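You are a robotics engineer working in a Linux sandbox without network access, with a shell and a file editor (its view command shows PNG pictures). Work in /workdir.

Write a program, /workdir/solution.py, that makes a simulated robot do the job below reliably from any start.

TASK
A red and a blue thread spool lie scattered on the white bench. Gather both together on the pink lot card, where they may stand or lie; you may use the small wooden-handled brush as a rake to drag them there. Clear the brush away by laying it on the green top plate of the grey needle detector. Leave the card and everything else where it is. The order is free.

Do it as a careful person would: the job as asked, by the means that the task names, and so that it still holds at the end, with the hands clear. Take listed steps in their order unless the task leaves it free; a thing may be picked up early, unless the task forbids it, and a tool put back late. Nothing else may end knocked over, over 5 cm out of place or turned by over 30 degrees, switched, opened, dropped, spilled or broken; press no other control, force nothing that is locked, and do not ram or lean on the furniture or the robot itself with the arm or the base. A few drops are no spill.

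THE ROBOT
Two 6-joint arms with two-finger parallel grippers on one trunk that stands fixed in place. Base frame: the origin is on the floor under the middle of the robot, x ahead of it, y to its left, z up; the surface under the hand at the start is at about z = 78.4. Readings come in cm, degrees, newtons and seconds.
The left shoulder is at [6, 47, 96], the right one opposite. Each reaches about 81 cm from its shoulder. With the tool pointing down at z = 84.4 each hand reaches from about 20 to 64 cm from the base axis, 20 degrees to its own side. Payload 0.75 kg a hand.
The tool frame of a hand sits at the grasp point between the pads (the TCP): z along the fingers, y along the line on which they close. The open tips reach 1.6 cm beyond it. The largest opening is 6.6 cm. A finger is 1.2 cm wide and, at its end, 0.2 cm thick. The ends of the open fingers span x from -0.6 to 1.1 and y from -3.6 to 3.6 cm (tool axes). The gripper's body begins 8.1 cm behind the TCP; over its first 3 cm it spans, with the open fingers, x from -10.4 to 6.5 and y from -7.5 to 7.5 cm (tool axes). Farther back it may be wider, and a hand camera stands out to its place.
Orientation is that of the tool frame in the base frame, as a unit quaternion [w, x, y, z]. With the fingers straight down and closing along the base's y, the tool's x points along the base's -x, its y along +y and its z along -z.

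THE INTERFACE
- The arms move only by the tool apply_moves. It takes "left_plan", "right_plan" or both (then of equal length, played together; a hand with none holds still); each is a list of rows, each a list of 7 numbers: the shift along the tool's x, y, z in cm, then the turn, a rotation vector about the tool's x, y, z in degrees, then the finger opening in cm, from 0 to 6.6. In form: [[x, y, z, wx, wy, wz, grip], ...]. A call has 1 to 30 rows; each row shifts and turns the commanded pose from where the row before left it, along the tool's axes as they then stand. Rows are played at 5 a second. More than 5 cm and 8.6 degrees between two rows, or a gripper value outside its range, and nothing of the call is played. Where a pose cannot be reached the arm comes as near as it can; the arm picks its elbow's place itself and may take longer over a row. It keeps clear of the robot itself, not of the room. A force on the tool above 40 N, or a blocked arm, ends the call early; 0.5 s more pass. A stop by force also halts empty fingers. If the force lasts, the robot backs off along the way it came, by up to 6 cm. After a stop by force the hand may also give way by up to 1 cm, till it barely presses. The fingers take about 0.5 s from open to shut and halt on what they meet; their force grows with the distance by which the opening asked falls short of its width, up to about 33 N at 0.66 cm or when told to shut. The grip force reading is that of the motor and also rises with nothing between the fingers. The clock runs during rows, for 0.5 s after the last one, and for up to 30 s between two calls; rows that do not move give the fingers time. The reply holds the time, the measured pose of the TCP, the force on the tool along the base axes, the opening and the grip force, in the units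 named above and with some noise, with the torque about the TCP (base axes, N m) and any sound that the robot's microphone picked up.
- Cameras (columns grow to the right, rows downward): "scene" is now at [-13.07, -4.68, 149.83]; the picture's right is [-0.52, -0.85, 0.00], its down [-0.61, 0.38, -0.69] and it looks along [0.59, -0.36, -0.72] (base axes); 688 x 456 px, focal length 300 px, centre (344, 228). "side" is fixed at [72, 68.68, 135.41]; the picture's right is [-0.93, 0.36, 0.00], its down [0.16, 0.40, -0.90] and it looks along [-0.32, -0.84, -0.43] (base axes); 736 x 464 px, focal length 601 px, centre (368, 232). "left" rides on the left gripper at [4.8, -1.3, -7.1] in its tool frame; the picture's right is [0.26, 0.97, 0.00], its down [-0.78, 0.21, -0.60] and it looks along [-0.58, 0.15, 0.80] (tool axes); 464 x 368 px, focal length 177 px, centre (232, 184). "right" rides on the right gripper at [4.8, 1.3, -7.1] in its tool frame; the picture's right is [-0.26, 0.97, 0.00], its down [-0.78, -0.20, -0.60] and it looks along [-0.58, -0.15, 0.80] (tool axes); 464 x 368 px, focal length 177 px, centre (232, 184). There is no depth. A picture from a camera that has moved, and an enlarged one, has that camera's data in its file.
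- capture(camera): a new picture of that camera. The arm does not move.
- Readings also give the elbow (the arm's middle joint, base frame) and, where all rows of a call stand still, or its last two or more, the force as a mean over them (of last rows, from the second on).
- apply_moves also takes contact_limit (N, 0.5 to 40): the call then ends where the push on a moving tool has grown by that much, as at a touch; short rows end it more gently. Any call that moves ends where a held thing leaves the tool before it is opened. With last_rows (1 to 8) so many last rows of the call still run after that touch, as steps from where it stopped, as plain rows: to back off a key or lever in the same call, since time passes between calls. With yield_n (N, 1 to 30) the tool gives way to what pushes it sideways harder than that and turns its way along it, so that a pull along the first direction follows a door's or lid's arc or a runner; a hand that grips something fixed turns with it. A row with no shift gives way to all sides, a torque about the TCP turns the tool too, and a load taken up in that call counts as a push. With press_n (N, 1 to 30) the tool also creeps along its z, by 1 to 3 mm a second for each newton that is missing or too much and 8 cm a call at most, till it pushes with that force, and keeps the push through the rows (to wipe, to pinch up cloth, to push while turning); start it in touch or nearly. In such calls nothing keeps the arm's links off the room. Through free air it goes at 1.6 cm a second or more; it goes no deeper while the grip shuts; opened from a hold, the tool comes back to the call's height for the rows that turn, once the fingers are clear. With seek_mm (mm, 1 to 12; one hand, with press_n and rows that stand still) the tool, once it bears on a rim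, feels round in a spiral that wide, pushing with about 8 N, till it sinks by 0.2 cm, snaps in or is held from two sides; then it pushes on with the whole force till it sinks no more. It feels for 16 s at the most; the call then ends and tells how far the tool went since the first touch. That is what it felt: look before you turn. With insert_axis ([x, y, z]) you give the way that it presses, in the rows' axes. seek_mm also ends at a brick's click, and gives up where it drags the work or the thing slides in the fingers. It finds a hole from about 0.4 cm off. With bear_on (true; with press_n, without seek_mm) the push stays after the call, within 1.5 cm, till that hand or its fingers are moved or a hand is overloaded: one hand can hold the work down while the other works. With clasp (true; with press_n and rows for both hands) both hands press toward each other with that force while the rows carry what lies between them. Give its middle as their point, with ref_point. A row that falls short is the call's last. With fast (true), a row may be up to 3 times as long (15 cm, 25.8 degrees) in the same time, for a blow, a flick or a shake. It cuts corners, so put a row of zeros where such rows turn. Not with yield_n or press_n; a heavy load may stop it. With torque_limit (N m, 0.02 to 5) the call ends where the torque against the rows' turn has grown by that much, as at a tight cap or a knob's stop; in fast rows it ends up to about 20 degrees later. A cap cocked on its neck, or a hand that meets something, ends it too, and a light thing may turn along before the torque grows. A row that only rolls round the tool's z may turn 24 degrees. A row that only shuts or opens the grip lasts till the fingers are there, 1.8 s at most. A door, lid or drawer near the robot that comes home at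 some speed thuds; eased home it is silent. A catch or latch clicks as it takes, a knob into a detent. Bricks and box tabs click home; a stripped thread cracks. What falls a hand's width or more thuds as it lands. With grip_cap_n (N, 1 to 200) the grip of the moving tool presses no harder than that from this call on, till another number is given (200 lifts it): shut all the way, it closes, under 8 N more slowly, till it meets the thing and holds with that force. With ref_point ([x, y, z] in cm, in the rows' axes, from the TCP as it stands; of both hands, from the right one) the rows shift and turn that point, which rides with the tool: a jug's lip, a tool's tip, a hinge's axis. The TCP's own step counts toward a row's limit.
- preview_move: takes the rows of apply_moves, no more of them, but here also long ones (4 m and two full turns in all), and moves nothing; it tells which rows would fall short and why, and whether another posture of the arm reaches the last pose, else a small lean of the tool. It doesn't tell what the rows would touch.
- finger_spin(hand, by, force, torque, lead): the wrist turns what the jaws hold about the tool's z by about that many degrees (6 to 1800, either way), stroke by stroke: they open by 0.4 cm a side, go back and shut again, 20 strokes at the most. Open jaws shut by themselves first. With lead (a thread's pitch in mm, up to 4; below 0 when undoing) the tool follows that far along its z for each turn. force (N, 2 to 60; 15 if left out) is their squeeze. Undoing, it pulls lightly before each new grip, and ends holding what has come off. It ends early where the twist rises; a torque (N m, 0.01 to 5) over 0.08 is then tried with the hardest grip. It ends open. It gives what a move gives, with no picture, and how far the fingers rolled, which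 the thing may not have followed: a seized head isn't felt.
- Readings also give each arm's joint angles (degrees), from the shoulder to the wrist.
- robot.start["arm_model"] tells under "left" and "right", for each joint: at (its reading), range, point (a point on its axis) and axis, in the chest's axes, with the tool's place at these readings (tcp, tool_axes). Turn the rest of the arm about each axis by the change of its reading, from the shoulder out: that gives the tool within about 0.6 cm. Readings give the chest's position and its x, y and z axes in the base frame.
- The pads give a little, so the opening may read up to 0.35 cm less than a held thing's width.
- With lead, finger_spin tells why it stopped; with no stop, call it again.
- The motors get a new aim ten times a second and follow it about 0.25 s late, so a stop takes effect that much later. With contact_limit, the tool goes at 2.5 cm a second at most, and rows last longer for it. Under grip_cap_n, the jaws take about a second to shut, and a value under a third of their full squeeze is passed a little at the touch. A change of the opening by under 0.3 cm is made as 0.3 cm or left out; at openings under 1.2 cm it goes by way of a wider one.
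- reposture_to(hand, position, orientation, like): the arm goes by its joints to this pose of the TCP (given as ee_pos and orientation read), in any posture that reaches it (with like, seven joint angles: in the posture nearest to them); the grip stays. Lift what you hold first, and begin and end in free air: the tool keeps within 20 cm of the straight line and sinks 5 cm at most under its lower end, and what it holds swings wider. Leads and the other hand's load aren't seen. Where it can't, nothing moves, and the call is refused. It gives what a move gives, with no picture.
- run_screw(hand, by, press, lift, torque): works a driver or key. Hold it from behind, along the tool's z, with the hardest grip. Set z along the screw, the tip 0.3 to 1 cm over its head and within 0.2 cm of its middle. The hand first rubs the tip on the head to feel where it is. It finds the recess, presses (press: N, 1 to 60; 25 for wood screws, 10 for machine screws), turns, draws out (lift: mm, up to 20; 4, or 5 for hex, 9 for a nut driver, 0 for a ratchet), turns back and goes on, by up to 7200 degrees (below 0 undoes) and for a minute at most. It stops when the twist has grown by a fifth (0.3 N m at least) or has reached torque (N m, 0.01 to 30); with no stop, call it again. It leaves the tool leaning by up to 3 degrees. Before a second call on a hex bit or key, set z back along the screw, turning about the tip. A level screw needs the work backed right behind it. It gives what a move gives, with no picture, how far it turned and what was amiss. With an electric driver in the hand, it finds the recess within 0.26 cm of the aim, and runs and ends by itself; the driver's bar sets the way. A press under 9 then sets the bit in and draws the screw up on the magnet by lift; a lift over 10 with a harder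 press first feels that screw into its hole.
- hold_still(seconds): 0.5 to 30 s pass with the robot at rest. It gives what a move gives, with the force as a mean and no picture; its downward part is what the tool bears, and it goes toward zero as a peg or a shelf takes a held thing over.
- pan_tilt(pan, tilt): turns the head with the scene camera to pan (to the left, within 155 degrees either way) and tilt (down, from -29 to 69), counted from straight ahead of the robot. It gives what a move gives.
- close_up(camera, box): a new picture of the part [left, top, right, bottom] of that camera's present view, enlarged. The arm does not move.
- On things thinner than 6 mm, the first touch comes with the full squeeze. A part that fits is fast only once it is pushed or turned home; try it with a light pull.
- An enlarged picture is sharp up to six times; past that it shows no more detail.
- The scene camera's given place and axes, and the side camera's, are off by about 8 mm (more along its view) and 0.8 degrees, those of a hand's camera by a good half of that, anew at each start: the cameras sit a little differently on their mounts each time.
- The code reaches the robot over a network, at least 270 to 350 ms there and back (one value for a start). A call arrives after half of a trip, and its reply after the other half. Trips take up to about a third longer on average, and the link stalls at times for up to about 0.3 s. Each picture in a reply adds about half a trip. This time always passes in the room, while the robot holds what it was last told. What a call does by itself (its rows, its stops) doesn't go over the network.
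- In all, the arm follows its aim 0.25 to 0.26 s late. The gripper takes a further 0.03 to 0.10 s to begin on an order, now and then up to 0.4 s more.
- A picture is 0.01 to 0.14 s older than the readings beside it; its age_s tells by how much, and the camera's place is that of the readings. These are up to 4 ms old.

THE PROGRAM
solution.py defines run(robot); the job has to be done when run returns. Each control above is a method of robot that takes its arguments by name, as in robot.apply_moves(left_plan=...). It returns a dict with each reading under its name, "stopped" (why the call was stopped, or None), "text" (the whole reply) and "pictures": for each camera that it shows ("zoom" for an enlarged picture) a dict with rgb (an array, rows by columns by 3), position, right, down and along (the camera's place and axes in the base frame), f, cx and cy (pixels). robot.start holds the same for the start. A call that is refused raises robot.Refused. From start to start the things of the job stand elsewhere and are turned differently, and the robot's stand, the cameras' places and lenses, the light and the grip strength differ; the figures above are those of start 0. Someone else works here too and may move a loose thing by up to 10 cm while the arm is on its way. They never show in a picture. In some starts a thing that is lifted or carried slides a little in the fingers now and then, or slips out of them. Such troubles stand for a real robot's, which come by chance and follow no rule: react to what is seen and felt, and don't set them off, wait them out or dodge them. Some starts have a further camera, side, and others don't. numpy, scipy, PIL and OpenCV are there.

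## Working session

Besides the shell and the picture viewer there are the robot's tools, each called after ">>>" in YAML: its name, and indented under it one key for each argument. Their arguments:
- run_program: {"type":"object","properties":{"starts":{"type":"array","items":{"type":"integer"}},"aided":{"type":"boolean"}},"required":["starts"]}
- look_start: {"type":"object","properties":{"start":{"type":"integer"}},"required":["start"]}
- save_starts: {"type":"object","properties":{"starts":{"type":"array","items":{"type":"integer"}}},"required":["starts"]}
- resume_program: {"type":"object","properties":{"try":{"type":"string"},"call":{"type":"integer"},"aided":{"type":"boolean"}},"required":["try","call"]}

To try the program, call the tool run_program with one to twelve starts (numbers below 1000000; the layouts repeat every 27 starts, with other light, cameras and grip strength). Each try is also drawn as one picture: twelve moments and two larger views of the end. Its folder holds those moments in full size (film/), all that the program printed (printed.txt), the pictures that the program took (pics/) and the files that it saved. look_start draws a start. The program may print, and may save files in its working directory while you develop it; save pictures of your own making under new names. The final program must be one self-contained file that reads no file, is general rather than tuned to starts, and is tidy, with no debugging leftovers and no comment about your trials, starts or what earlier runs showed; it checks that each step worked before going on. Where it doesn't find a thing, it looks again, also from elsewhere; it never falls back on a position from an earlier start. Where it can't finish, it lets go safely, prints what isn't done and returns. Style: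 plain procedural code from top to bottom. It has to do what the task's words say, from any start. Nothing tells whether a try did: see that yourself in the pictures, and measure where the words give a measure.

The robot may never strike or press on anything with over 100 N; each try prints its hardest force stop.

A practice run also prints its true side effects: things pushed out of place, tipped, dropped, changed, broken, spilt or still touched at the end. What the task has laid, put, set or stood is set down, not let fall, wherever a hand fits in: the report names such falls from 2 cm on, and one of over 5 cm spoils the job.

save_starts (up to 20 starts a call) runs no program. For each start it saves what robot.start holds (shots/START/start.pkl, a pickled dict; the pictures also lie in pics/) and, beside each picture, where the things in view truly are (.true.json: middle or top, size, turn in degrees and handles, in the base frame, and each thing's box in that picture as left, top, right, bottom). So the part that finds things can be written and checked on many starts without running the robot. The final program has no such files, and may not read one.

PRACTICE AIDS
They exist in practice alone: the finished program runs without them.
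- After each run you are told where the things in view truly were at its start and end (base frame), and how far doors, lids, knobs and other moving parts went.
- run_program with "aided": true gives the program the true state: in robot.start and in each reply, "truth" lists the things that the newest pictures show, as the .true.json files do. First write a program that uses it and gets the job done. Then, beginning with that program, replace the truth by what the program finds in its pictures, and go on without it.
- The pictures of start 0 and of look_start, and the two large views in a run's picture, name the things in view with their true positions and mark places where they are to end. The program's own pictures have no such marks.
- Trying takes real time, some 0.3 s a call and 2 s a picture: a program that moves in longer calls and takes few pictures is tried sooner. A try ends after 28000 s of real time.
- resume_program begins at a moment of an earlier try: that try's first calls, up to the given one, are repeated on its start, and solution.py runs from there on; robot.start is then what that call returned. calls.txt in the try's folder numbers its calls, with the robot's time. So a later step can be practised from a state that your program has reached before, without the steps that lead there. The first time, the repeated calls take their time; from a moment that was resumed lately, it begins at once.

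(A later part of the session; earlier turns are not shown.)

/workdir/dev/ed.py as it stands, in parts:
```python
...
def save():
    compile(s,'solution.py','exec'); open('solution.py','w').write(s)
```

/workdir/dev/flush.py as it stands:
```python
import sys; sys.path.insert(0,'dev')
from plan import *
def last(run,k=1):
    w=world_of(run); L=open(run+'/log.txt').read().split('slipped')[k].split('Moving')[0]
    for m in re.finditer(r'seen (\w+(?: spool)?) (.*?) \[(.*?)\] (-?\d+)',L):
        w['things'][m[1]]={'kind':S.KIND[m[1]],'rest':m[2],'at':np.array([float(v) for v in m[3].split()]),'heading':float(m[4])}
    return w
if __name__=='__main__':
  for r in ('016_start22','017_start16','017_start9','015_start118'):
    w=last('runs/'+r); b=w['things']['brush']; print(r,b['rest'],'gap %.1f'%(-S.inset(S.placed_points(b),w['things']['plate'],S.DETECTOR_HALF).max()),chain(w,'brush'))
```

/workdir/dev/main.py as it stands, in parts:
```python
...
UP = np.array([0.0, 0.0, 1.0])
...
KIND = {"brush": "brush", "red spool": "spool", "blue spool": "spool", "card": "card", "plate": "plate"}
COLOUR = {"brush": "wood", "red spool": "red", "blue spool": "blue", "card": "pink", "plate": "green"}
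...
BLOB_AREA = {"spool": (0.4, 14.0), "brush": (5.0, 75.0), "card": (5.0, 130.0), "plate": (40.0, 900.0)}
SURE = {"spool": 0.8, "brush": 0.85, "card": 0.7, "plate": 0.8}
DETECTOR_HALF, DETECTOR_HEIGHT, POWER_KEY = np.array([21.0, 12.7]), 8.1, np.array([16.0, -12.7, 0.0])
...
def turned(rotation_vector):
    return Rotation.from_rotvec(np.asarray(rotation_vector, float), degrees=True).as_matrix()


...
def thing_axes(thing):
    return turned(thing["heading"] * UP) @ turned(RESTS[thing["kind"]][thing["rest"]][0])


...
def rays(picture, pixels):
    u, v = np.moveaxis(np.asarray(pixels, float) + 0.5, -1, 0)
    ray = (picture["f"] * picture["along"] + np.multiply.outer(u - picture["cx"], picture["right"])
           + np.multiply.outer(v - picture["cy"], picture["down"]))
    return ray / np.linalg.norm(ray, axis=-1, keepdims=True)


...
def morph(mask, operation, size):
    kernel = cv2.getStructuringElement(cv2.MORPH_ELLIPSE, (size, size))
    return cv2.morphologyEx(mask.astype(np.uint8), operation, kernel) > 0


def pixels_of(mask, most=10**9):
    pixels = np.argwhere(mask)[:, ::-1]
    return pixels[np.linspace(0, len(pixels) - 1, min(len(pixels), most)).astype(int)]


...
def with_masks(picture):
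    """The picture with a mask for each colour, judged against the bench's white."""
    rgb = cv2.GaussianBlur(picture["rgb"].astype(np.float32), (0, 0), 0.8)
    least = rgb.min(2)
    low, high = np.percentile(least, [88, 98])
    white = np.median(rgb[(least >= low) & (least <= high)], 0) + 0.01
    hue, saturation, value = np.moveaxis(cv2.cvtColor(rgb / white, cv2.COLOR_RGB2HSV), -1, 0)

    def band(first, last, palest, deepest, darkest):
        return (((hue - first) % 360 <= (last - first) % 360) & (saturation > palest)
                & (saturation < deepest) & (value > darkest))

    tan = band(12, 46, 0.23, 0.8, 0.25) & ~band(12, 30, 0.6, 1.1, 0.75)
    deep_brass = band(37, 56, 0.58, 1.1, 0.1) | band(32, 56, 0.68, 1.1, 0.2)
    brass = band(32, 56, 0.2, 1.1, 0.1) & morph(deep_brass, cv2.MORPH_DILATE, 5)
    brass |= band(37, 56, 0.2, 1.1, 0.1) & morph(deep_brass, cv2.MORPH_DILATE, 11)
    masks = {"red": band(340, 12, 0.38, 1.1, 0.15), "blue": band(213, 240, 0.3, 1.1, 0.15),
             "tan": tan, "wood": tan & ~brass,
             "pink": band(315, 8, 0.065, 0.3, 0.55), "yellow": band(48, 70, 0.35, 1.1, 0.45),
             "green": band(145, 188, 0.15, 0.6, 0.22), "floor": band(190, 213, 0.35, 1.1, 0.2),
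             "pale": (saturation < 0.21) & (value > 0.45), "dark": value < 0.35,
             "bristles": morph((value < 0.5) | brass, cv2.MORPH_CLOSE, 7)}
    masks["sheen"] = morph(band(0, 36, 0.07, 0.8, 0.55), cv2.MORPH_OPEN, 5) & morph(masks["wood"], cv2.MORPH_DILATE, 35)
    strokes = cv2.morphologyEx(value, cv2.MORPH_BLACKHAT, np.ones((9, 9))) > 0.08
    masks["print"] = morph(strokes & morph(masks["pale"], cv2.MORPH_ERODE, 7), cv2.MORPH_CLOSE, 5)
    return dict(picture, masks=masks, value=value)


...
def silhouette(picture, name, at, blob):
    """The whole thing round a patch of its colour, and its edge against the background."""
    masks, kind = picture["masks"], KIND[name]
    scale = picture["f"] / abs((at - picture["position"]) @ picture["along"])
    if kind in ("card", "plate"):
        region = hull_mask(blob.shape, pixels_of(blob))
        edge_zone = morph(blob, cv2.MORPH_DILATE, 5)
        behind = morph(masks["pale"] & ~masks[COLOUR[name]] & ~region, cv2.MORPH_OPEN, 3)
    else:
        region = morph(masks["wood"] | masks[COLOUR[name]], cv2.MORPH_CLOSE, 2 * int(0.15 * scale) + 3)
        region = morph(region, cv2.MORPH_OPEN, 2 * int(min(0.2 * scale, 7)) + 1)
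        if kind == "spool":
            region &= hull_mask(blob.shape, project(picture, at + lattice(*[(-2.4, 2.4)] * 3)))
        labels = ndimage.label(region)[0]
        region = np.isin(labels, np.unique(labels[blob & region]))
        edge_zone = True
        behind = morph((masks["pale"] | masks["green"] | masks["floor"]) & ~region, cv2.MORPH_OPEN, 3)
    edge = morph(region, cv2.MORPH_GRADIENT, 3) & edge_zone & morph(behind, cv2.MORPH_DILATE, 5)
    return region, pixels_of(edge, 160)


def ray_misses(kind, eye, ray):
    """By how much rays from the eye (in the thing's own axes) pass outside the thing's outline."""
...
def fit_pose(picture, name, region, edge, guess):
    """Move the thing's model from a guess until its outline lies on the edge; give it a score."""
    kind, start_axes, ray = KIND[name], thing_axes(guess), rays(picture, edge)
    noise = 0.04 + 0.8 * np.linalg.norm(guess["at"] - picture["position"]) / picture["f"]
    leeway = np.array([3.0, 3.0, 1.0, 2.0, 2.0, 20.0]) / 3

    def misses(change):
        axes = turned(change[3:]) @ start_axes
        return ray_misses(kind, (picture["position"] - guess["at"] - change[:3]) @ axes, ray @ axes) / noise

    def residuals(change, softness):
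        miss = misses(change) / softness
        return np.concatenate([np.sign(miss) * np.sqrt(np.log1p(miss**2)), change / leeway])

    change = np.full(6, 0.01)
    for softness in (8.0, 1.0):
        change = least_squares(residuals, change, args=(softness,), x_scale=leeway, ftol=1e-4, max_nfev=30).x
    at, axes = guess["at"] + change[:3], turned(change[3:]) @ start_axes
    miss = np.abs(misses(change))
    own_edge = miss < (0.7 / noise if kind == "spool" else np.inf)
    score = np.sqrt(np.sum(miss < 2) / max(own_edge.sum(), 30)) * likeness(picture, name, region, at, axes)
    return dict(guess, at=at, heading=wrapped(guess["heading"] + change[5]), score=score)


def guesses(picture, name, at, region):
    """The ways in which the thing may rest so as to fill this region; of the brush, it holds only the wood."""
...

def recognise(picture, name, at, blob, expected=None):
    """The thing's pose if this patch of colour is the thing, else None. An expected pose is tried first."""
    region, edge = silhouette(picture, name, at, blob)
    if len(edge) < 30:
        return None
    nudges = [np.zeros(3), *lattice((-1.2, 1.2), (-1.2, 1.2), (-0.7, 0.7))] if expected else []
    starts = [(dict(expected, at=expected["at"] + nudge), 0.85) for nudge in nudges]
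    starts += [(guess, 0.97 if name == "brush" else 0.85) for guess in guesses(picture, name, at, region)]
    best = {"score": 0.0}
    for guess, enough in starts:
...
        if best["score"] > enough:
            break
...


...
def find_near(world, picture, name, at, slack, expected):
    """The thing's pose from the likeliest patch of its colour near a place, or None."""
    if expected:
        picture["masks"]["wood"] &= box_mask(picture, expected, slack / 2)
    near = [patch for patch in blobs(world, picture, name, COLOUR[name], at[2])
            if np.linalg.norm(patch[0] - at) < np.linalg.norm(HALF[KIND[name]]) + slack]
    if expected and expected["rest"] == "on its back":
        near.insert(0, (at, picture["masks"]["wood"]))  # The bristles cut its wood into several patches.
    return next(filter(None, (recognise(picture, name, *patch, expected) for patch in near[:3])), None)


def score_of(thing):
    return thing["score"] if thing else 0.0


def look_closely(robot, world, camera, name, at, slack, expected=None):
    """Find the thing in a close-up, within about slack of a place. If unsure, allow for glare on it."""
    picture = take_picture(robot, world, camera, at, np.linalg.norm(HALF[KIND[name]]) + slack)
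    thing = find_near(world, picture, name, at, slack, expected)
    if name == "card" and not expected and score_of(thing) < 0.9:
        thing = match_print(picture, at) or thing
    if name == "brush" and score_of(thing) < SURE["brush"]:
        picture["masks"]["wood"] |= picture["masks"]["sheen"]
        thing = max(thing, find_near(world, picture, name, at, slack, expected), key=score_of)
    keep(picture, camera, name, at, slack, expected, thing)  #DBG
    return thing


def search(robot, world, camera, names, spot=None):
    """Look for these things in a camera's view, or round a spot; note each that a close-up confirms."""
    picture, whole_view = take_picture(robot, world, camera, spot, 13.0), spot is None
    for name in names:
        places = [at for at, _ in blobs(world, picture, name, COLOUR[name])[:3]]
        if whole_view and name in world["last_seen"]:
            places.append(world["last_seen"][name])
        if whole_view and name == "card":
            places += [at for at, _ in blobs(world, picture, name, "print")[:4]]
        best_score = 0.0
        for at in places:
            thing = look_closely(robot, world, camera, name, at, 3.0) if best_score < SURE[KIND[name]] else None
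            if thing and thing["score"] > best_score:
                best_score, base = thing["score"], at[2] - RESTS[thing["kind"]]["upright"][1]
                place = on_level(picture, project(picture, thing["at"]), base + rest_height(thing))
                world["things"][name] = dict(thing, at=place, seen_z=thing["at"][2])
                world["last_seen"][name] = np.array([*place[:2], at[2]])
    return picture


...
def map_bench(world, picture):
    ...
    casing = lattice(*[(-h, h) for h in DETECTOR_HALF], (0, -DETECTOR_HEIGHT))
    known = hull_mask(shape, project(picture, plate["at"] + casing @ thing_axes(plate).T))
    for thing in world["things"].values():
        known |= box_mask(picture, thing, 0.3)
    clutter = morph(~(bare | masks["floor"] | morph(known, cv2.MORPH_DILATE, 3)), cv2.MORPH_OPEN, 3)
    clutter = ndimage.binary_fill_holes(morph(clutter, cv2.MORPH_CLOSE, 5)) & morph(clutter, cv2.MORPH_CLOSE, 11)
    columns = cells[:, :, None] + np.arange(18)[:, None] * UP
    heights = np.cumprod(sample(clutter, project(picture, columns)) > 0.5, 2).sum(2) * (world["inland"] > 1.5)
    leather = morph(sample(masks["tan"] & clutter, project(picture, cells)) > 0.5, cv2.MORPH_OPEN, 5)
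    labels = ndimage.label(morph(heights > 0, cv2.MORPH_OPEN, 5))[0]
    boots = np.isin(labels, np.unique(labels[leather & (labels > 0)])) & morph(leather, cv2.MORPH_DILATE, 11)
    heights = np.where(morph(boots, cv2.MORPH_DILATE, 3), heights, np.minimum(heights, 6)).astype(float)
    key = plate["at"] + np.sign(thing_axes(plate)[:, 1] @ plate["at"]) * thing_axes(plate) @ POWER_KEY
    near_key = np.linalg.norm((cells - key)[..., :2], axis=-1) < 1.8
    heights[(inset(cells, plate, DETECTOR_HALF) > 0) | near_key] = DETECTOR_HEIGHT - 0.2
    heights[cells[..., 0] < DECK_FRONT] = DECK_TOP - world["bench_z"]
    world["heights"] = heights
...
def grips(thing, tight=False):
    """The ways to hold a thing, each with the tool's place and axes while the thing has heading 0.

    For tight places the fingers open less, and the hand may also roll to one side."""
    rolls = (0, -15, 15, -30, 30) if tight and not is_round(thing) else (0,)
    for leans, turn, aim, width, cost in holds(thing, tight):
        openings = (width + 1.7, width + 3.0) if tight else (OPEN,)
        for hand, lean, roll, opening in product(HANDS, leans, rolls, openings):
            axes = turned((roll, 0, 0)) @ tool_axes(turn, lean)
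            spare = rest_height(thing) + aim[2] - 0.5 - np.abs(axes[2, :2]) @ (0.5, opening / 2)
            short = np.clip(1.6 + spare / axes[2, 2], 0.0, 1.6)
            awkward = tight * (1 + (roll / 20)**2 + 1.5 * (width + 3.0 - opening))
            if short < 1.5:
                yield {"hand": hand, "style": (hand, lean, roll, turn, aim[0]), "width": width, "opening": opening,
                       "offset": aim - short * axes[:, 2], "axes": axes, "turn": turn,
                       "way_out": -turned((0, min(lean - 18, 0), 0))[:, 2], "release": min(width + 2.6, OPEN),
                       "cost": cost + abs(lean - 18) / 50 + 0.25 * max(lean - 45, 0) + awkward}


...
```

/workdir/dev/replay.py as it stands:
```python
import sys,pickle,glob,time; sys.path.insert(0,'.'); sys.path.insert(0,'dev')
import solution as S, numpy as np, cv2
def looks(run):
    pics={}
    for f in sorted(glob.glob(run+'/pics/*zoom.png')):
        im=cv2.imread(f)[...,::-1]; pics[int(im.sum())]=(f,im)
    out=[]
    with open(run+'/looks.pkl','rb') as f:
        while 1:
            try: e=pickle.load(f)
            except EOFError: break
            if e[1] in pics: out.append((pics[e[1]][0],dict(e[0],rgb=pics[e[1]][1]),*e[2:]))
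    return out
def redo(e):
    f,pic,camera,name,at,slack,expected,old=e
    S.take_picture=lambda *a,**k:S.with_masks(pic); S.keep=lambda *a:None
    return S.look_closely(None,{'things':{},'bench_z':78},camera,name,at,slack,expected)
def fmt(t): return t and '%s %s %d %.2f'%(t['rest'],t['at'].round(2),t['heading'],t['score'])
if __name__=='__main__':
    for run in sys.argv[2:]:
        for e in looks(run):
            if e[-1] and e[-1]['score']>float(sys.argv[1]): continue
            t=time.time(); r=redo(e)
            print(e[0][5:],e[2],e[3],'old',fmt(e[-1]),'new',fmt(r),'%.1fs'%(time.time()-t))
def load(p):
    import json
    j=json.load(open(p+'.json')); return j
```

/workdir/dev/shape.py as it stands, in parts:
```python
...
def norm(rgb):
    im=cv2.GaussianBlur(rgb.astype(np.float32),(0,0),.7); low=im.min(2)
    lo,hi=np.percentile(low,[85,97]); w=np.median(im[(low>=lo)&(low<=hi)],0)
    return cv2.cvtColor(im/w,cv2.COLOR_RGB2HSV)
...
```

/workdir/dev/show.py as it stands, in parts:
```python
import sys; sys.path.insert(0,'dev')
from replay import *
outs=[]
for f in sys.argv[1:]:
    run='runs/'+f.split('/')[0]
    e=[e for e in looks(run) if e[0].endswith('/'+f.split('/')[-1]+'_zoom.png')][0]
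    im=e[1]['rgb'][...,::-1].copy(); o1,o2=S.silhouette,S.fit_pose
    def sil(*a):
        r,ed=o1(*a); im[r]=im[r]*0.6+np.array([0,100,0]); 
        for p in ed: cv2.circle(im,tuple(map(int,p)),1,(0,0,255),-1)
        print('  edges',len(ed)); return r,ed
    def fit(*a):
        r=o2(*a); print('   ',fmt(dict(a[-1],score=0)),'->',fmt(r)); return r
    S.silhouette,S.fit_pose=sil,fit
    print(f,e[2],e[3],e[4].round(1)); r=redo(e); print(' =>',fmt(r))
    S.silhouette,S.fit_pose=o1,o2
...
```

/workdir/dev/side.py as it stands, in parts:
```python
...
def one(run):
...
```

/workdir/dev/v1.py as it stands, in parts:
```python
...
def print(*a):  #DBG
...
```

View /tmp/m.png

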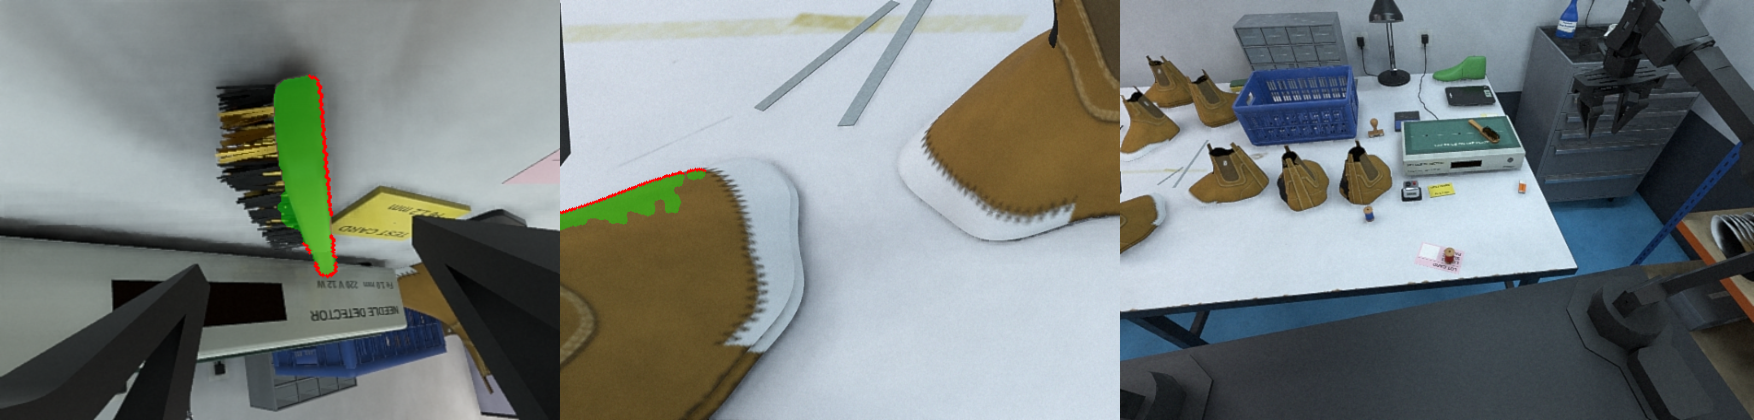

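```bash
cd /workdir && python - <<'P'
import sys; sys.path.insert(0,'dev'); from ed import *
rep('''    tan = band(12, 46, 0.23, 0.8, 0.25) & ~band(12, 30, 0.6, 1.1, 0.75)
''','')
rep('''"tan": tan, "wood": tan & ~brass,''','''"wood": band(12, 46, 0.23, 0.8, 0.25) & ~band(12, 30, 0.6, 1.1, 0.75), "brass": brass,''')
rep('masks["tan"]','masks["wood"]')
rep('''        region = morph(masks["wood"] | masks[COLOUR[name]], cv2.MORPH_CLOSE, 2 * int(0.15 * scale) + 3)
''','''        region = masks["wood"] & ~masks["brass"] if kind == "brush" else masks["wood"] | masks[COLOUR[name]]
        region = morph(region, cv2.MORPH_CLOSE, 2 * int(0.15 * scale) + 3)
''')
rep('''    """Move the thing's model from a guess until its outline lies on the edge; give it a score."""
    kind, start_axes, ray = KIND[name], thing_axes(guess), rays(picture, edge)
''','''    """Move the thing's model from a guess until its outline lies on the edge; give it a score.

    Where the brush's wood borders on something dark, the model need only cover it."""
    kind, start_axes = KIND[name], thing_axes(guess)
    border = pixels_of(morph(region, cv2.MORPH_GRADIENT, 3), 70 if kind == "brush" else 0)
    ray, least = rays(picture, np.vstack([edge, border])), np.repeat([-np.inf, 0.0], [len(edge), len(border)])
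''')
rep('''        return ray_misses(kind, (picture["position"] - guess["at"] - change[:3]) @ axes, ray @ axes) / noise
''','''        eye = (picture["position"] - guess["at"] - change[:3]) @ axes
        return np.maximum(ray_misses(kind, eye, ray @ axes), least) / noise
''')
rep('''    miss = np.abs(misses(change))
''','''    miss = np.abs(misses(change))[:len(edge)]
''')
rep('''            places.append(world["last_seen"][name])''','''            places.insert(0 if name == "brush" else len(places), world["last_seen"][name])''')
rep('"brush": 0.85, "card"','"brush": 0.93, "card"')
rep('score_of(thing) < SURE["brush"]','score_of(thing) < 0.85')
save()
P
OMP_NUM_THREADS=1 python dev/side.py 016_start7 016_start12 016_start16 016_start118 018_start20 018_start16
cat > dev/scene.py <<'P'
import sys; sys.path.insert(0,'dev')
from replay import *
import re
from multiprocessing import Pool
def one(run):
    out=[];done=[]
    T=[np.array(eval(m)) for m in re.findall(r'true brush (\[.*?\])',open(run+'/log.txt').read())]
    T+=[e[-1]['at'] for e in looks(run) if e[3]=='brush' and S.score_of(e[-1])>0.9]
    o=S.fit_pose; best=[0]
    def fit(*a):
        r=o(*a); best[0]=max(best[0],r['score']); return r
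    S.fit_pose=fit
    for e in looks(run):
        if e[3]!='brush' or e[6]: continue
        if any(c==e[2] and np.linalg.norm(p-e[4])<1 for c,p in done): continue
        done.append((e[2],e[4])); best[0]=0; r=redo(e)
        true=any(np.linalg.norm((t-(r['at'] if r else e[4]))[:2])<7 for t in T)
        out.append((true,round(best[0],2),e[0][5:-9].replace('/pics','')))
    S.fit_pose=o
    return out
with Pool(2) as p: R=sum(p.map(one,sys.argv[1:],1),[])
print('true',sum(r[0] for r in R),[(float(r[1]),r[2]) for r in sorted(r for r in R if r[0])[:12]])
print('false',sum(not r[0] for r in R),[(float(r[1]),r[2]) for r in sorted(r for r in R if not r[0])[::-1][:8]])
P
time OMP_NUM_THREADS=1 timeout 480 python dev/scene.py runs/018_* runs/016_* runs/015_start108 runs/015_start119 runs/015_start118
```

```text
016_start7 mean 0.976 none 0 
016_start12 mean 0.959 none 0 
016_start16 mean 0.929 none 1 
016_start118 mean 0.987 none 0 
018_start20 mean 0.705 none 4 
018_start16 mean 0.957 none 0 
true 73 [(0.0, '016_start21/045'), (0.0, '016_start21/073'), (0.0, '016_start21/084'), (0.0, '016_start21/102'), (0.0, '018_start20/049'), (0.92, '016_start16/446'), (0.94, '016_start16/042'), (0.94, '016_start16/412'), (0.94, '016_start7/357'), (0.94, '018_start16/095'), (0.95, '016_start118/112'), (0.95, '016_start16/377')]
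false 62 [(0.92, '015_start108/095'), (0.76, '018_start20/048'), (0.72, '016_start21/288'), (0.71, '018_start14/290'), (0.69, '016_start21/185'), (0.69, '016_start21/070'), (0.66, '016_start21/283'), (0.66, '016_start16/448')]
real	3m51.411s
user	5m3.773s
sys	0m2.430s
```

```bash
cd /workdir && OMP_NUM_THREADS=1 python dev/show.py 018_start20/099 015_start108/095 018_start20/049 > /tmp/o.txt;  awk '!/^    /{print;n=0} /^    /{if(n++<4)print}' /tmp/o.txt | cut -c1-140
```

```text
018_start20/099 right brush [ 60.  -38.7  79.9]
  edges 160
    on its right [ 59.99 -38.7   79.92] -131 0.00 -> on its right [ 58.72 -40.37  80.13] -131 0.40
    on its right [ 58.79 -39.9   79.22] -131 0.00 -> on its right [ 58.66 -40.44  80.13] -131 0.39
    on its right [ 58.79 -39.9   80.62] -131 0.00 -> on its right [ 58.29 -40.89  80.29] -130 0.32
    on its right [ 58.79 -37.5   79.22] -131 0.00 -> on its right [ 54.8  -42.9   83.23] -126 0.09
  edges 160
    on its right [ 59.99 -38.7   79.92] -131 0.00 -> on its right [ 59.11 -39.9   80.16] -130 0.54
    on its right [ 58.79 -39.9   79.22] -131 0.00 -> on its right [ 58.88 -40.16  80.15] -130 0.45
    on its right [ 58.79 -39.9   80.62] -131 0.00 -> on its right [ 58.59 -40.52  80.33] -130 0.38
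    on its right [ 58.79 -37.5   79.22] -131 0.00 -> on its right [ 54.8  -42.89  83.23] -126 0.09
 => on its left [ 59.99 -38.79  79.64] 48 0.95
015_start108/095 scene brush [51.3 73.9 78.8]
  edges 160
    upright [58.49 77.01 78.83] 25 0.00 -> upright [57.46 76.94 78.79] 12 0.28
    upright [58.49 77.01 78.83] 205 0.00 -> upright [58.85 77.32 79.09] -139 0.61
    upright [53.74 74.79 78.83] 25 0.00 -> upright [51.91 76.1  79.22] 8 0.92
    upright [53.74 74.79 78.83] 205 0.00 -> upright [52.22 75.06 79.25] -163 0.79
 => upright [51.91 76.1  79.22] 8 0.92
018_start20/049 scene brush [ 41.  -54.9  79.4]
 => None
```

View /tmp/m.png

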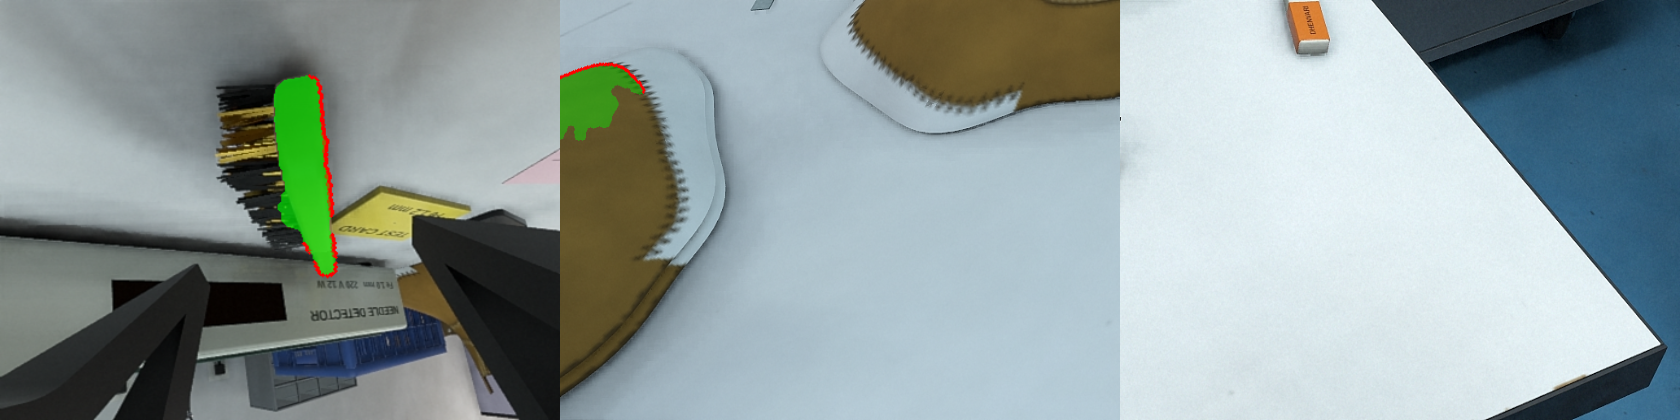

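```bash
cd /workdir && python - <<'P'
import sys; sys.path.insert(0,'dev'); from ed import *
rep('''    if expected and expected["rest"] == "on its back":
''','''    if name == "brush" and not expected:  # A boot that the picture cuts off can have the brush's size.
        near = [(place, blob) for place, blob in near if blob[1:-1, 1:-1].sum() == blob.sum()]
    if expected and expected["rest"] == "on its back":
''')
rep('''    leeway = np.array([3.0, 3.0, 1.0, 2.0, 2.0, 20.0]) / 3

    def misses(change):
        axes = turned(change[3:]) @ start_axes
        eye = (picture["position"] - guess["at"] - change[:3]) @ axes
        return np.maximum(ray_misses(kind, eye, ray @ axes), least) / noise
''','''    leeway = np.array([3.0, 3.0, 1.0, 2.0 if guess["rest"] == "upright" else 12.0, 2.0, 20.0]) / 3

    def pose(change):
        return guess["at"] + change[:3], turned(turned(guess["heading"] * UP) @ change[3:]) @ start_axes

    def misses(change):
        at, axes = pose(change)
        return np.maximum(ray_misses(kind, (picture["position"] - at) @ axes, ray @ axes), least) / noise
''')
rep('''    at, axes = guess["at"] + change[:3], turned(change[3:]) @ start_axes
''','''    at, axes = pose(change)
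''')
save()
P
OMP_NUM_THREADS=1 python dev/side.py 016_start7 016_start12 016_start16 016_start118 018_start16;  OMP_NUM_THREADS=1 python dev/side.py -v 018_start20
```

```text
016_start7 mean 0.983 none 0 
016_start12 mean 0.960 none 0 
016_start16 mean 0.923 none 1 
016_start118 mean 0.983 none 0 
018_start16 mean 0.971 none 0 
018_start20 mean 0.916 none 0 
  062 back[ 56.9 -33.6  79.4] [ 56.5 -33.4  79.7] -128 0.98 [ 56.5 -33.5  79.7] -128 0.99 [ 56.6 -33.6  79.6] -129 0.99 
  094 right[ 60.2 -38.1  79.7] [ 59.9 -38.5  80. ] -131 0.93 [ 59.9 -38.8  80. ] -131 0.90 [ 60.1 -38.7  79.8] -131 0.87 
  116 right[ 60.  -38.7  79.9] [ 60.  -38.8  80.2] -131 0.91 [ 59.9 -39.1  80.2] -131 0.86 [ 60.1 -38.9  79.9] -131 0.87 
  136 right[ 60.1 -38.9  80. ] [ 60.  -38.5  80. ] -131 0.93 [ 60.  -38.7  79.9] -131 0.90 [ 60.  -38.8  79.8] -131 0.87 
  243 right[ 60.6 -38.7  78.5] [ 60.2 -38.7  80. ] -131 0.94 [ 60.  -39.   80.1] -131 0.87 
  261 right[ 60.3 -38.7  80. ] [ 59.9 -38.3  79.8] -131 0.95 [ 59.9 -38.6  79.8] -131 0.92 [ 60.  -38.6  79.6] -131 0.91
```

```bash
cd /workdir && python - <<'P'
import sys; sys.path.insert(0,'dev'); from ed import *
rep('''    starts += [(guess, 0.97 if name == "brush" else 0.85) for guess in guesses(picture, name, at, region)]
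    best = {"score": 0.0}
    for guess, enough in starts:
        best = max(best, fit_pose(picture, name, region, edge, guess), key=score_of)
        if best["score"] > enough:
            break
    return best if best["score"] > ((0.62 if expected else 0.79) if name == "brush" else 0.55) else None
''','''    needed, good = (0.6, 0.78) if expected else (0.82, 0.97) if name == "brush" else (0.55, 0.85)
    best = None
    for guess, enough in starts + [(guess, good) for guess in guesses(picture, name, at, region)]:
        if score_of(best) < enough:
            best = max(best, fit_pose(picture, name, region, edge, guess), key=score_of)
    return best if score_of(best) > needed else None
''')
rep('''def score_of(thing):
    return thing["score"] if thing else 0.0


''','')
rep('''def recognise(''','''def score_of(thing):
    return thing["score"] if thing else 0.0


def recognise(''')
rep("(0, -15, 15, -30, 30)","(0, -12, 12, -23, 23)")
save()
P
cp solution.py dev/main.py; OMP_NUM_THREADS=1 python dev/flush.py | cut -c1-100
```

```text
016_start22 on its back gap -0.3 NONE
017_start16 on its back gap 1.3 ('left', 20, -23, 180, 2.2) o6.2 c13.9>bench [50. 20.] h110 (1s) | (
017_start9 on its back gap 1.3 ('left', 20, 23, 180, 2.2) o4.9 c19.8>bench [54. 32.] h-160 (1s) | ('
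015_start118 on its right gap 0.3 ('left', 20, -23, 180, 6.0) o5.8 c14.2>bench [54. 28.] h130 (1s) |
```

>>> run_program:
  starts: [121,122,123,124,125,126,127,128,129,130]

```text
start 121: the program ran to its end; ended at 251 s after 184 calls; force stops 0; side effects: none; picture: runs/019_start121/film.png
truly, at the start (base frame, cm): thread spool middle [46.6, 56.8, 80.7], turned -78.0 degrees; lot card top [43.4, 33.7, 78.6], turned -16.0 degrees; thread spool middle [23.6, 52.7, 80.7], turned -46.0 degrees; suede brush middle [31.9, 11.8, 79.9], turned 156.0 degrees; detector plate top [77.9, 25.2, 86.7], turned -83.0 degrees; count key middle [54.5, 42.4, 83.7], slid to -0.0 (shut 0.0, open 0.5); zero key middle [54.7, 40.5, 83.7], slid to -0.0 (shut 0.0, open 0.5); lot card middle [43.4, 33.7, 78.6], turned -13.0 degrees; tally counter middle [54.6, 41.6, 80.9], turned -83.0 degrees; eraser middle [58.3, 4.3, 79.1], turned -13.0 degrees; single boot upper from beside the counter middle [58.9, 57.8, 85.2]; detector test card middle [56.7, 31.8, 78.8], turned -77.0 degrees; detector power key middle [67.0, 7.8, 83.5], slid to -0.0 (shut 0.0, open 0.2)
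truly, at the end (base frame, cm): thread spool middle [40.0, 33.9, 80.8], turned -109.0 degrees; lot card top [43.4, 33.7, 78.6], turned -16.0 degrees; thread spool middle [46.3, 32.7, 80.8], turned -67.0 degrees; suede brush middle [77.9, 37.9, 88.1], turned 160.0 degrees; detector plate top [77.9, 25.2, 86.7], turned -83.0 degrees; count key middle [54.5, 42.4, 83.7], slid to -0.0 (shut 0.0, open 0.5); zero key middle [54.7, 40.5, 83.7], slid to -0.0 (shut 0.0, open 0.5); lot card middle [43.4, 33.7, 78.6], turned -13.0 degrees; tally counter middle [54.6, 41.6, 80.9], turned -83.0 degrees
truly, parts that move: count key slides from 0 (shut) to 5 (open) mm: -0 at the start, -0 to -0 on the way, -0 at the end; zero key slides from 0 (shut) to 5 (open) mm: -0 at the start, -0 to -0 on the way, -0 at the end; detector power key slides from 0 (shut) to 2 (open) mm: -0 at the start, -0 to -0 on the way, -0 at the end

start 122: the program ran to its end; ended at 247 s after 179 calls; force stops 0; side effects: none; picture: runs/019_start122/film.png
truly, at the start (base frame, cm): thread spool middle [51.3, 5.7, 79.8], turned 41.0 degrees; lot card top [33.3, -12.6, 77.7], turned 60.0 degrees; thread spool middle [30.3, 9.6, 79.8], turned 97.0 degrees; suede brush middle [37.8, -30.9, 79.0], turned 45.0 degrees; detector plate top [78.6, -29.1, 85.8], turned -95.0 degrees; lot card middle [33.3, -12.6, 77.7], turned 63.0 degrees; count key middle [59.1, -7.5, 82.8], slid to -0.0 (shut 0.0, open 0.5); zero key middle [59.0, -9.5, 82.8], slid to -0.0 (shut 0.0, open 0.5); tally counter middle [59.1, -8.3, 80.0], turned -95.0 degrees; eraser middle [55.3, -45.6, 78.2], turned -25.0 degrees; single boot upper from beside the counter middle [66.6, 6.7, 84.3]; detector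 test card middle [59.2, -18.4, 77.9], turned -89.0 degrees; detector power key middle [64.5, -43.9, 82.6], slid to -0.0 (shut 0.0, open 0.2); single boot upper from before the crate middle [67.8, 26.4, 84.3]
truly, at the end (base frame, cm): thread spool middle [34.7, -9.4, 79.8], turned -9.0 degrees; lot card top [33.3, -12.6, 77.7], turned 60.0 degrees; thread spool middle [31.7, -14.7, 79.8], turned 77.0 degrees; suede brush middle [78.3, -37.9, 87.2], turned -169.0 degrees; detector plate top [78.6, -29.1, 85.8], turned -95.0 degrees
truly, parts that move: count key slides from 0 (shut) to 5 (open) mm: -0 at the start, -0 to -0 on the way, -0 at the end; zero key slides from 0 (shut) to 5 (open) mm: -0 at the start, -0 to -0 on the way, -0 at the end; detector power key slides from 0 (shut) to 2 (open) mm: -0 at the start, -0 to -0 on the way, -0 at the end

start 123: the program ran to its end; ended at 187 s after 138 calls; force stops 0; side effects: none; picture: runs/019_start123/film.png
truly, at the start (base frame, cm): thread spool middle [53.3, 16.7, 81.0], turned 156.0 degrees; lot card top [46.3, -4.3, 78.9], turned 174.0 degrees; thread spool middle [36.2, -2.8, 81.0], turned -35.0 degrees; suede brush middle [36.4, -26.5, 80.3], turned -124.0 degrees; detector plate top [79.3, -27.1, 87.0], turned -95.0 degrees; lot card middle [46.3, -4.3, 78.9], turned 177.0 degrees; count key middle [59.9, -5.3, 84.0], slid to -0.0 (shut 0.0, open 0.5); detector test card middle [59.9, -16.2, 79.1], turned -89.0 degrees; tally counter middle [59.9, -6.1, 81.3], turned -95.0 degrees; eraser middle [55.8, -43.4, 79.5], turned -25.0 degrees; detector power key middle [65.1, -41.8, 83.8], slid to -0.0 (shut 0.0, open 0.2)
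truly, at the end (base frame, cm): thread spool middle [47.5, -4.5, 81.1], turned 166.0 degrees; lot card top [46.3, -4.3, 78.9], turned 174.0 degrees; thread spool middle [43.0, -3.6, 81.1], turned -35.0 degrees; suede brush middle [78.4, -40.7, 88.5], turned -167.0 degrees; detector plate top [79.3, -27.1, 87.0], turned -95.0 degrees
truly, parts that move: count key slides from 0 (shut) to 5 (open) mm: -0 at the start, -0 to -0 on the way, -0 at the end; detector power key slides from 0 (shut) to 2 (open) mm: -0 at the start, -0 to -0 on the way, -0 at the end; zero key slides from 0 (shut) to 5 (open) mm: -0 at the start, -0 to -0 on the way, -0 at the end

start 124: the program ran to its end; ended at 188 s after 144 calls; force stops 0; side effects: none; picture: runs/019_start124/film.png
truly, at the start (base frame, cm): thread spool middle [43.1, 70.6, 80.8], turned -23.0 degrees; lot card top [45.0, 43.9, 78.7], turned 67.0 degrees; thread spool middle [33.9, 48.9, 80.8], turned 49.0 degrees; suede brush middle [43.0, 17.2, 80.1], turned 75.0 degrees; detector plate top [78.1, 26.8, 86.8], turned -80.0 degrees; eraser middle [59.1, 9.1, 79.2], turned -14.0 degrees; lot card middle [45.0, 43.9, 78.7], turned 70.0 degrees; zero key middle [55.8, 45.3, 83.8], slid to -0.0 (shut 0.0, open 0.5); count key middle [55.6, 47.3, 83.8], slid to -0.0 (shut 0.0, open 0.5); detector power key middle [68.2, 8.8, 83.6], slid to -0.0 (shut 0.0, open 0.2)
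truly, at the end (base frame, cm): thread spool middle [43.9, 41.8, 80.9], turned 22.0 degrees; lot card top [45.1, 43.9, 78.7], turned 67.0 degrees; thread spool middle [45.9, 47.0, 80.9], turned 10.0 degrees; suede brush middle [75.1, 36.0, 88.3], turned 145.0 degrees; detector plate top [78.1, 26.8, 86.8], turned -80.0 degrees; lot card middle [45.1, 43.9, 78.7], turned 70.0 degrees; zero key middle [55.8, 45.3, 83.8], slid to -0.0 (shut 0.0, open 0.5); count key middle [55.6, 47.3, 83.8], slid to -0.0 (shut 0.0, open 0.5); tally counter middle [55.7, 46.5, 81.1], turned -84.0 degrees
truly, parts that move: zero key slides from 0 (shut) to 5 (open) mm: -0 at the start, -0 to -0 on the way, -0 at the end; count key slides from 0 (shut) to 5 (open) mm: -0 at the start, -0 to -0 on the way, -0 at the end; detector power key slides from 0 (shut) to 2 (open) mm: -0 at the start, -0 to -0 on the way, -0 at the end

start 125: the program ran to its end; ended at 171 s after 132 calls; force stops 0; side effects: none; picture: runs/019_start125/film.png
truly, at the start (base frame, cm): thread spool middle [44.4, 71.3, 80.8], turned -13.0 degrees; lot card top [36.7, 57.1, 78.7], turned -32.0 degrees; thread spool middle [22.7, 63.2, 80.8], turned -122.0 degrees; suede brush middle [46.3, 27.4, 80.0], turned -115.0 degrees; detector plate top [79.0, 38.0, 86.8], turned -81.0 degrees; tied bundle of ten uppers middle [50.1, -76.7, 100.9], turned 6.0 degrees; lot card middle [36.7, 57.1, 78.7], turned -29.0 degrees; count key middle [54.7, 58.1, 83.8], slid to -0.0 (shut 0.0, open 0.5); dust cloth middle [14.0, -78.7, 95.5], its own corners [[0.5, -94.4, 95.5], [28.5, -92.4, 95.7], [27.0, -64.0, 95.5], [-1.1, -66.0, 95.5]], 100% lying open; tally counter middle [54.8,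 57.3, 81.0], turned -83.0 degrees; detector test card middle [57.0, 47.5, 78.9], turned -77.0 degrees
truly, at the end (base frame, cm): thread spool middle [38.1, 55.9, 80.8], turned -91.0 degrees; lot card top [36.7, 57.1, 78.7], turned -32.0 degrees; thread spool middle [34.3, 58.4, 80.8], turned -113.0 degrees; suede brush middle [78.2, 49.7, 88.2], turned 180.0 degrees; detector plate top [79.0, 38.0, 86.8], turned -81.0 degrees; tied bundle of ten uppers middle [50.1, -76.7, 100.9], turned 6.0 degrees; lot card middle [36.7, 57.1, 78.7], turned -29.0 degrees; count key middle [54.7, 58.1, 83.8], slid to -0.0 (shut 0.0, open 0.5)
truly, parts that move: count key slides from 0 (shut) to 5 (open) mm: -0 at the start, -0 to -0 on the way, -0 at the end; zero key slides from 0 (shut) to 5 (open) mm: -0 at the start, -0 to -0 on the way, -0 at the end; detector power key slides from 0 (shut) to 2 (open) mm: -0 at the start, -0 to -0 on the way, -0 at the end

start 126: the program ran to its end; ended at 220 s after 151 calls; force stops 0; side effects: none; picture: runs/019_start126/film.png
truly, at the start (base frame, cm): thread spool middle [44.8, 70.4, 80.1], turned 44.0 degrees; lot card top [34.0, 34.9, 78.0], turned -96.0 degrees; thread spool middle [23.3, 68.9, 80.1], turned -179.0 degrees; suede brush middle [34.2, 24.5, 79.3], turned -172.0 degrees; detector plate top [77.7, 35.4, 86.0], turned -82.0 degrees; lot card middle [34.0, 34.9, 77.9], turned -93.0 degrees; zero key middle [56.0, 55.1, 83.0], slid to -0.0 (shut 0.0, open 0.5); detector test card middle [58.0, 46.5, 78.2], turned -77.0 degrees; eraser middle [59.9, 19.0, 78.5], turned -13.0 degrees; count key middle [55.7, 57.1, 83.0], slid to -0.0 (shut 0.0, open 0.5); tally counter middle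 [55.8, 56.3, 80.3], turned -83.0 degrees
truly, at the end (base frame, cm): thread spool middle [34.1, 33.1, 80.1], turned -126.0 degrees; lot card top [33.9, 34.9, 78.0], turned -96.0 degrees; thread spool middle [34.3, 37.3, 80.1], turned 137.0 degrees; suede brush middle [77.4, 41.9, 87.5], turned 160.0 degrees; detector plate top [77.7, 35.4, 86.0], turned -82.0 degrees; lot card middle [33.9, 34.9, 77.9], turned -93.0 degrees; tied bundle of ten uppers middle [51.6, -77.7, 100.2], turned 7.0 degrees
truly, parts that move: zero key slides from 0 (shut) to 5 (open) mm: -0 at the start, -0 to -0 on the way, -0 at the end; count key slides from 0 (shut) to 5 (open) mm: -0 at the start, -0 to -0 on the way, -0 at the end; detector power key slides from 0 (shut) to 2 (open) mm: -0 at the start, -0 to -0 on the way, -0 at the end

start 127: the program ran to its end; ended at 166 s after 121 calls; force stops 0; side effects: none; picture: runs/019_start127/film.png
truly, at the start (base frame, cm): thread spool middle [35.0, 23.9, 80.1], turned 103.0 degrees; lot card top [43.3, -12.5, 78.0], turned -19.0 degrees; thread spool middle [40.1, -3.7, 80.1], turned -168.0 degrees; suede brush middle [36.1, -22.7, 79.3], turned 11.0 degrees; detector plate top [77.0, -22.3, 86.1], turned -97.0 degrees; lot card middle [43.3, -12.5, 77.9], turned -16.0 degrees; count key middle [58.3, -0.1, 83.0], slid to -0.0 (shut 0.0, open 0.5); zero key middle [58.0, -2.1, 83.0], slid to -0.0 (shut 0.0, open 0.5); tally counter middle [58.2, -0.9, 80.3], turned -97.0 degrees; eraser middle [53.1, -38.1, 78.5], turned -27.0 degrees; detector power key middle [62.4, -36.7, 82.9], slid to -0.0 (shut 0.0, open 0.2); detector test card middle [57.9, -10.9, 78.2], turned -91.0 degrees;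 single boot upper from beside the counter middle [66.2, 13.8, 84.6]
truly, at the end (base frame, cm): thread spool middle [40.2, -11.3, 80.1], turned 54.0 degrees; lot card top [43.3, -12.4, 78.0], turned -19.0 degrees; thread spool middle [45.6, -12.7, 80.1], turned -179.0 degrees; suede brush middle [73.9, -32.7, 87.5], turned -153.0 degrees; detector plate top [77.0, -22.3, 86.1], turned -97.0 degrees; eraser middle [53.1, -38.1, 78.5], turned -27.0 degrees
truly, parts that move: count key slides from 0 (shut) to 5 (open) mm: -0 at the start, -0 to -0 on the way, -0 at the end; zero key slides from 0 (shut) to 5 (open) mm: -0 at the start, -0 to -0 on the way, -0 at the end; detector power key slides from 0 (shut) to 2 (open) mm: -0 at the start, -0 to -0 on the way, -0 at the end

start 128: the program ran to its end; ended at 172 s after 128 calls; force stops 0; side effects: none; picture: runs/019_start128/film.png
truly, at the start (base frame, cm): thread spool middle [46.6, 1.4, 80.2], turned -168.0 degrees; lot card top [47.0, -25.1, 78.2], turned -66.0 degrees; thread spool middle [35.7, -13.7, 80.2], turned 172.0 degrees; suede brush middle [39.6, -54.5, 79.5], turned -86.0 degrees; detector plate top [79.2, -39.6, 86.2], turned -88.0 degrees; top boot upper from the right pile of two middle [47.0, 64.9, 85.7]; bottom boot upper from the right pile of two middle [47.1, 64.9, 84.7]; single boot upper from beside the glue smear middle [65.9, 37.1, 84.7]; leather offcut middle [31.7, 71.0, 78.2], turned -98.0 degrees; leather offcut middle [36.8, 73.0, 78.2], turned -98.0 degrees; top boot upper from the left pile of two middle [43.5, 84.5, 85.6]; bottom boot upper from the left pile of two middle [43.6, 84.5, 84.7]; eraser middle [58.0, -58.8, 78.7], turned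 -18.0 degrees; single boot upper from before the crate middle [62.0, 14.3, 84.7]; lot card middle [47.0, -25.1, 78.1], turned -63.0 degrees
truly, at the end (base frame, cm): thread spool middle [48.4, -26.7, 80.3], turned 99.0 degrees; lot card top [47.0, -25.0, 78.2], turned -66.0 degrees; thread spool middle [45.4, -22.9, 80.3], turned 153.0 degrees; suede brush middle [78.6, -42.8, 87.7], turned -179.0 degrees; detector plate top [79.2, -39.6, 86.2], turned -88.0 degrees; top boot upper from the right pile of two middle [47.0, 64.9, 85.7]; bottom boot upper from the right pile of two middle [47.1, 64.9, 84.7]
truly, parts that move: detector power key slides from 0 (shut) to 2 (open) mm: -0 at the start, -0 to -0 on the way, -0 at the end; zero key slides from 0 (shut) to 5 (open) mm: -0 at the start, -0 to -0 on the way, -0 at the end; count key slides from 0 (shut) to 5 (open) mm: -0 at the start, -0 to -0 on the way, -0 at the end

start 129: the program ran to its end; ended at 198 s after 141 calls; force stops 0; side effects: none; picture: runs/019_start129/film.png
truly, at the start (base frame, cm): thread spool middle [43.6, 19.1, 81.1], turned -42.0 degrees; lot card top [39.2, -3.4, 79.0], turned 86.0 degrees; thread spool middle [29.5, 10.4, 81.1], turned -23.0 degrees; suede brush middle [41.8, -38.6, 80.3], turned -75.0 degrees; detector plate top [77.6, -18.7, 87.1], turned -88.0 degrees; lot card middle [39.2, -3.4, 79.0], turned 89.0 degrees; count key middle [55.7, 0.4, 84.1], slid to -0.0 (shut 0.0, open 0.5); zero key middle [55.7, -1.6, 84.1], slid to -0.0 (shut 0.0, open 0.5); tally counter middle [55.7, -0.4, 81.3], turned -88.0 degrees; single boot upper from beside the counter middle [61.4, 15.4, 85.6]; detector test card middle [57.0,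 -10.4, 79.2], turned -82.0 degrees; eraser middle [56.4, -37.9, 79.5], turned -18.0 degrees; detector power key middle [65.4, -35.1, 83.9], slid to -0.0 (shut 0.0, open 0.2); single boot upper from before the crate middle [60.2, 35.1, 85.6]
truly, at the end (base frame, cm): thread spool middle [38.9, -6.5, 81.2], turned -70.0 degrees; lot card top [39.2, -3.4, 79.0], turned 86.0 degrees; thread spool middle [38.8, -0.9, 81.2], turned -19.0 degrees; suede brush middle [78.3, -29.9, 88.5], turned -162.0 degrees; detector plate top [77.6, -18.7, 87.1], turned -88.0 degrees
truly, parts that move: count key slides from 0 (shut) to 5 (open) mm: -0 at the start, -0 to -0 on the way, -0 at the end; zero key slides from 0 (shut) to 5 (open) mm: -0 at the start, -0 to -0 on the way, -0 at the end; detector power key slides from 0 (shut) to 2 (open) mm: -0 at the start, -0 to -0 on the way, -0 at the end

start 130: the program ran to its end; ended at 163 s after 124 calls; force stops 0; side effects: none; picture: runs/019_start130/film.png
truly, at the start (base frame, cm): thread spool middle [58.2, -11.1, 79.6], turned -150.0 degrees; lot card top [48.2, -20.5, 77.5], turned 59.0 degrees; thread spool middle [68.2, -18.4, 79.6], turned -123.0 degrees; suede brush middle [52.7, -44.6, 78.8], turned -177.0 degrees; detector plate top [78.2, -57.4, 85.5], turned -130.0 degrees; lot card middle [48.2, -20.5, 77.4], turned 62.0 degrees
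truly, at the end (base frame, cm): thread spool middle [47.4, -22.8, 79.6], turned -121.0 degrees; lot card top [48.2, -20.4, 77.5], turned 59.0 degrees; thread spool middle [49.3, -18.4, 79.6], turned -134.0 degrees; suede brush middle [69.5, -65.6, 87.0], turned 170.0 degrees; detector plate top [78.2, -57.4, 85.5], turned -130.0 degrees
truly, parts that move: detector power key slides from 0 (shut) to 2 (open) mm: -0 at the start, -0 to -0 on the way, -0 at the end; count key slides from 0 (shut) to 5 (open) mm: -0 at the start, -0 to -0 on the way, -0 at the end; zero key slides from 0 (shut) to 5 (open) mm: -0 at the start, -0 to -0 on the way, -0 at the end
```

```bash
cd /workdir && cat > dev/r.sh <<'P'
cd /workdir; python dev/rs.py $1 | sed 's/!The [a-z ]* is not where it was seen./NWS/; s/tcp \[[^]]*\]//; s/stopped in row . (.* hand): //' | cut -c1-230 | grep -v "^  \(red\|blue\)>card . [0-9,.]* c[0-9.+]* g[0-9.]* car[0-9.]* z-\?0[0-9.]* F[0-9.]* \(DONE\)\?$" | awk '/^0/{n=0} {if(n++<12)print}'
P
bash dev/r.sh 019
```

```text
019_start121 
  brush>bench l 20,0,180,2.6 c0.2+7.0 g2.92 car2.2 z-0.15 F12.8 
  brush>plate l 45,0,180,2.6 c0.5+3.2 g3.08 car2.9 z0.53 F8.9 
  red>card l 10,0,0,0 c0.8+0.0 NWS 
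019_start122 
  brush>bench r 20,0,0,2.2 c0.1+8.7 !look None  NWS 
  brush>bench r 10,0,0,2.2 c0.0+9.2 g2.88 car1.8 z-0.09 F12.5 
  brush>plate r 45,0,180,2.6 c0.5+4.6 g3.06 car2.7 z0.06 F6.6 
019_start123 
  brush>plate r 40,0,180,2.6 c1.5+3.8 !The brush needs another grip. 
  brush>plate r 45,0,180,2.6 c0.8+5.1 g3.12 car3. z0.65 F9.8 
  blue>card l 30,0,0,0 c0.0+1.7 g2.12 car2.9 z-0.23 F6.4 ?blue spool upright 0.7 DONE
019_start124 
  brush>plate l 45,0,180,2.6 c0.4+2.4 !look None  NWS 
  brush>plate l 45,0,180,2.6 c0.4+1.9 g3.07 car2.7 z-0.28 F9.2 
019_start125 !mount None 
  brush>plate l 45,0,180,2.6 c0.4+4.9 g3.1 car2.9 z0.11 F11.3 
  blue>card l 20,0,0,0 c0.6+0.2 g2.03 car2.2 sheet[-0.1,-0.8,0.2],-1,0.93 z-0.26 F10.8 DONE
019_start126 
  brush>plate l 45,0,180,2.6 c0.5+3.4 g3.09 car2.9 z-0.08 F7.1 
  red>card l 10,0,0,0 c0.2+0.0 !look None  NWS 
  blue>card l 20,0,0,0 c0.2+0.4 g1.98 car2. sheet[-0.4,-0.9,-0.6],0,0.66 z-0.08 F14.5 DONE
019_start127 
  brush>plate r 35,0,180,2.6 c3.0+3.2 g3.15 car2.9 z0.57 F12.4 
019_start128 
  brush>plate r 45,0,180,2.6 c0.6+3.4 g3.08 car2.9 z-0.24 F9.3 
  blue>card r 20,0,0,0 c0.0+0.3 g2.11 car2.7 sheet[0.2,-0.9,-0.6],-3,0.61 z-0.08 F8.6 DONE
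019_start129 
  brush>plate r 50,0,180,2.6 c0.5+5.0 !look None  NWS 
  brush>plate r 50,0,180,2.6 c1.6+5.0 g3.08 car3. z-0.43 F10.0 
019_start130 
  brush>plate r 20,0,180,2.6 c0.0+4.0 g3.08 car2.7 z0.54 F15.0 
```

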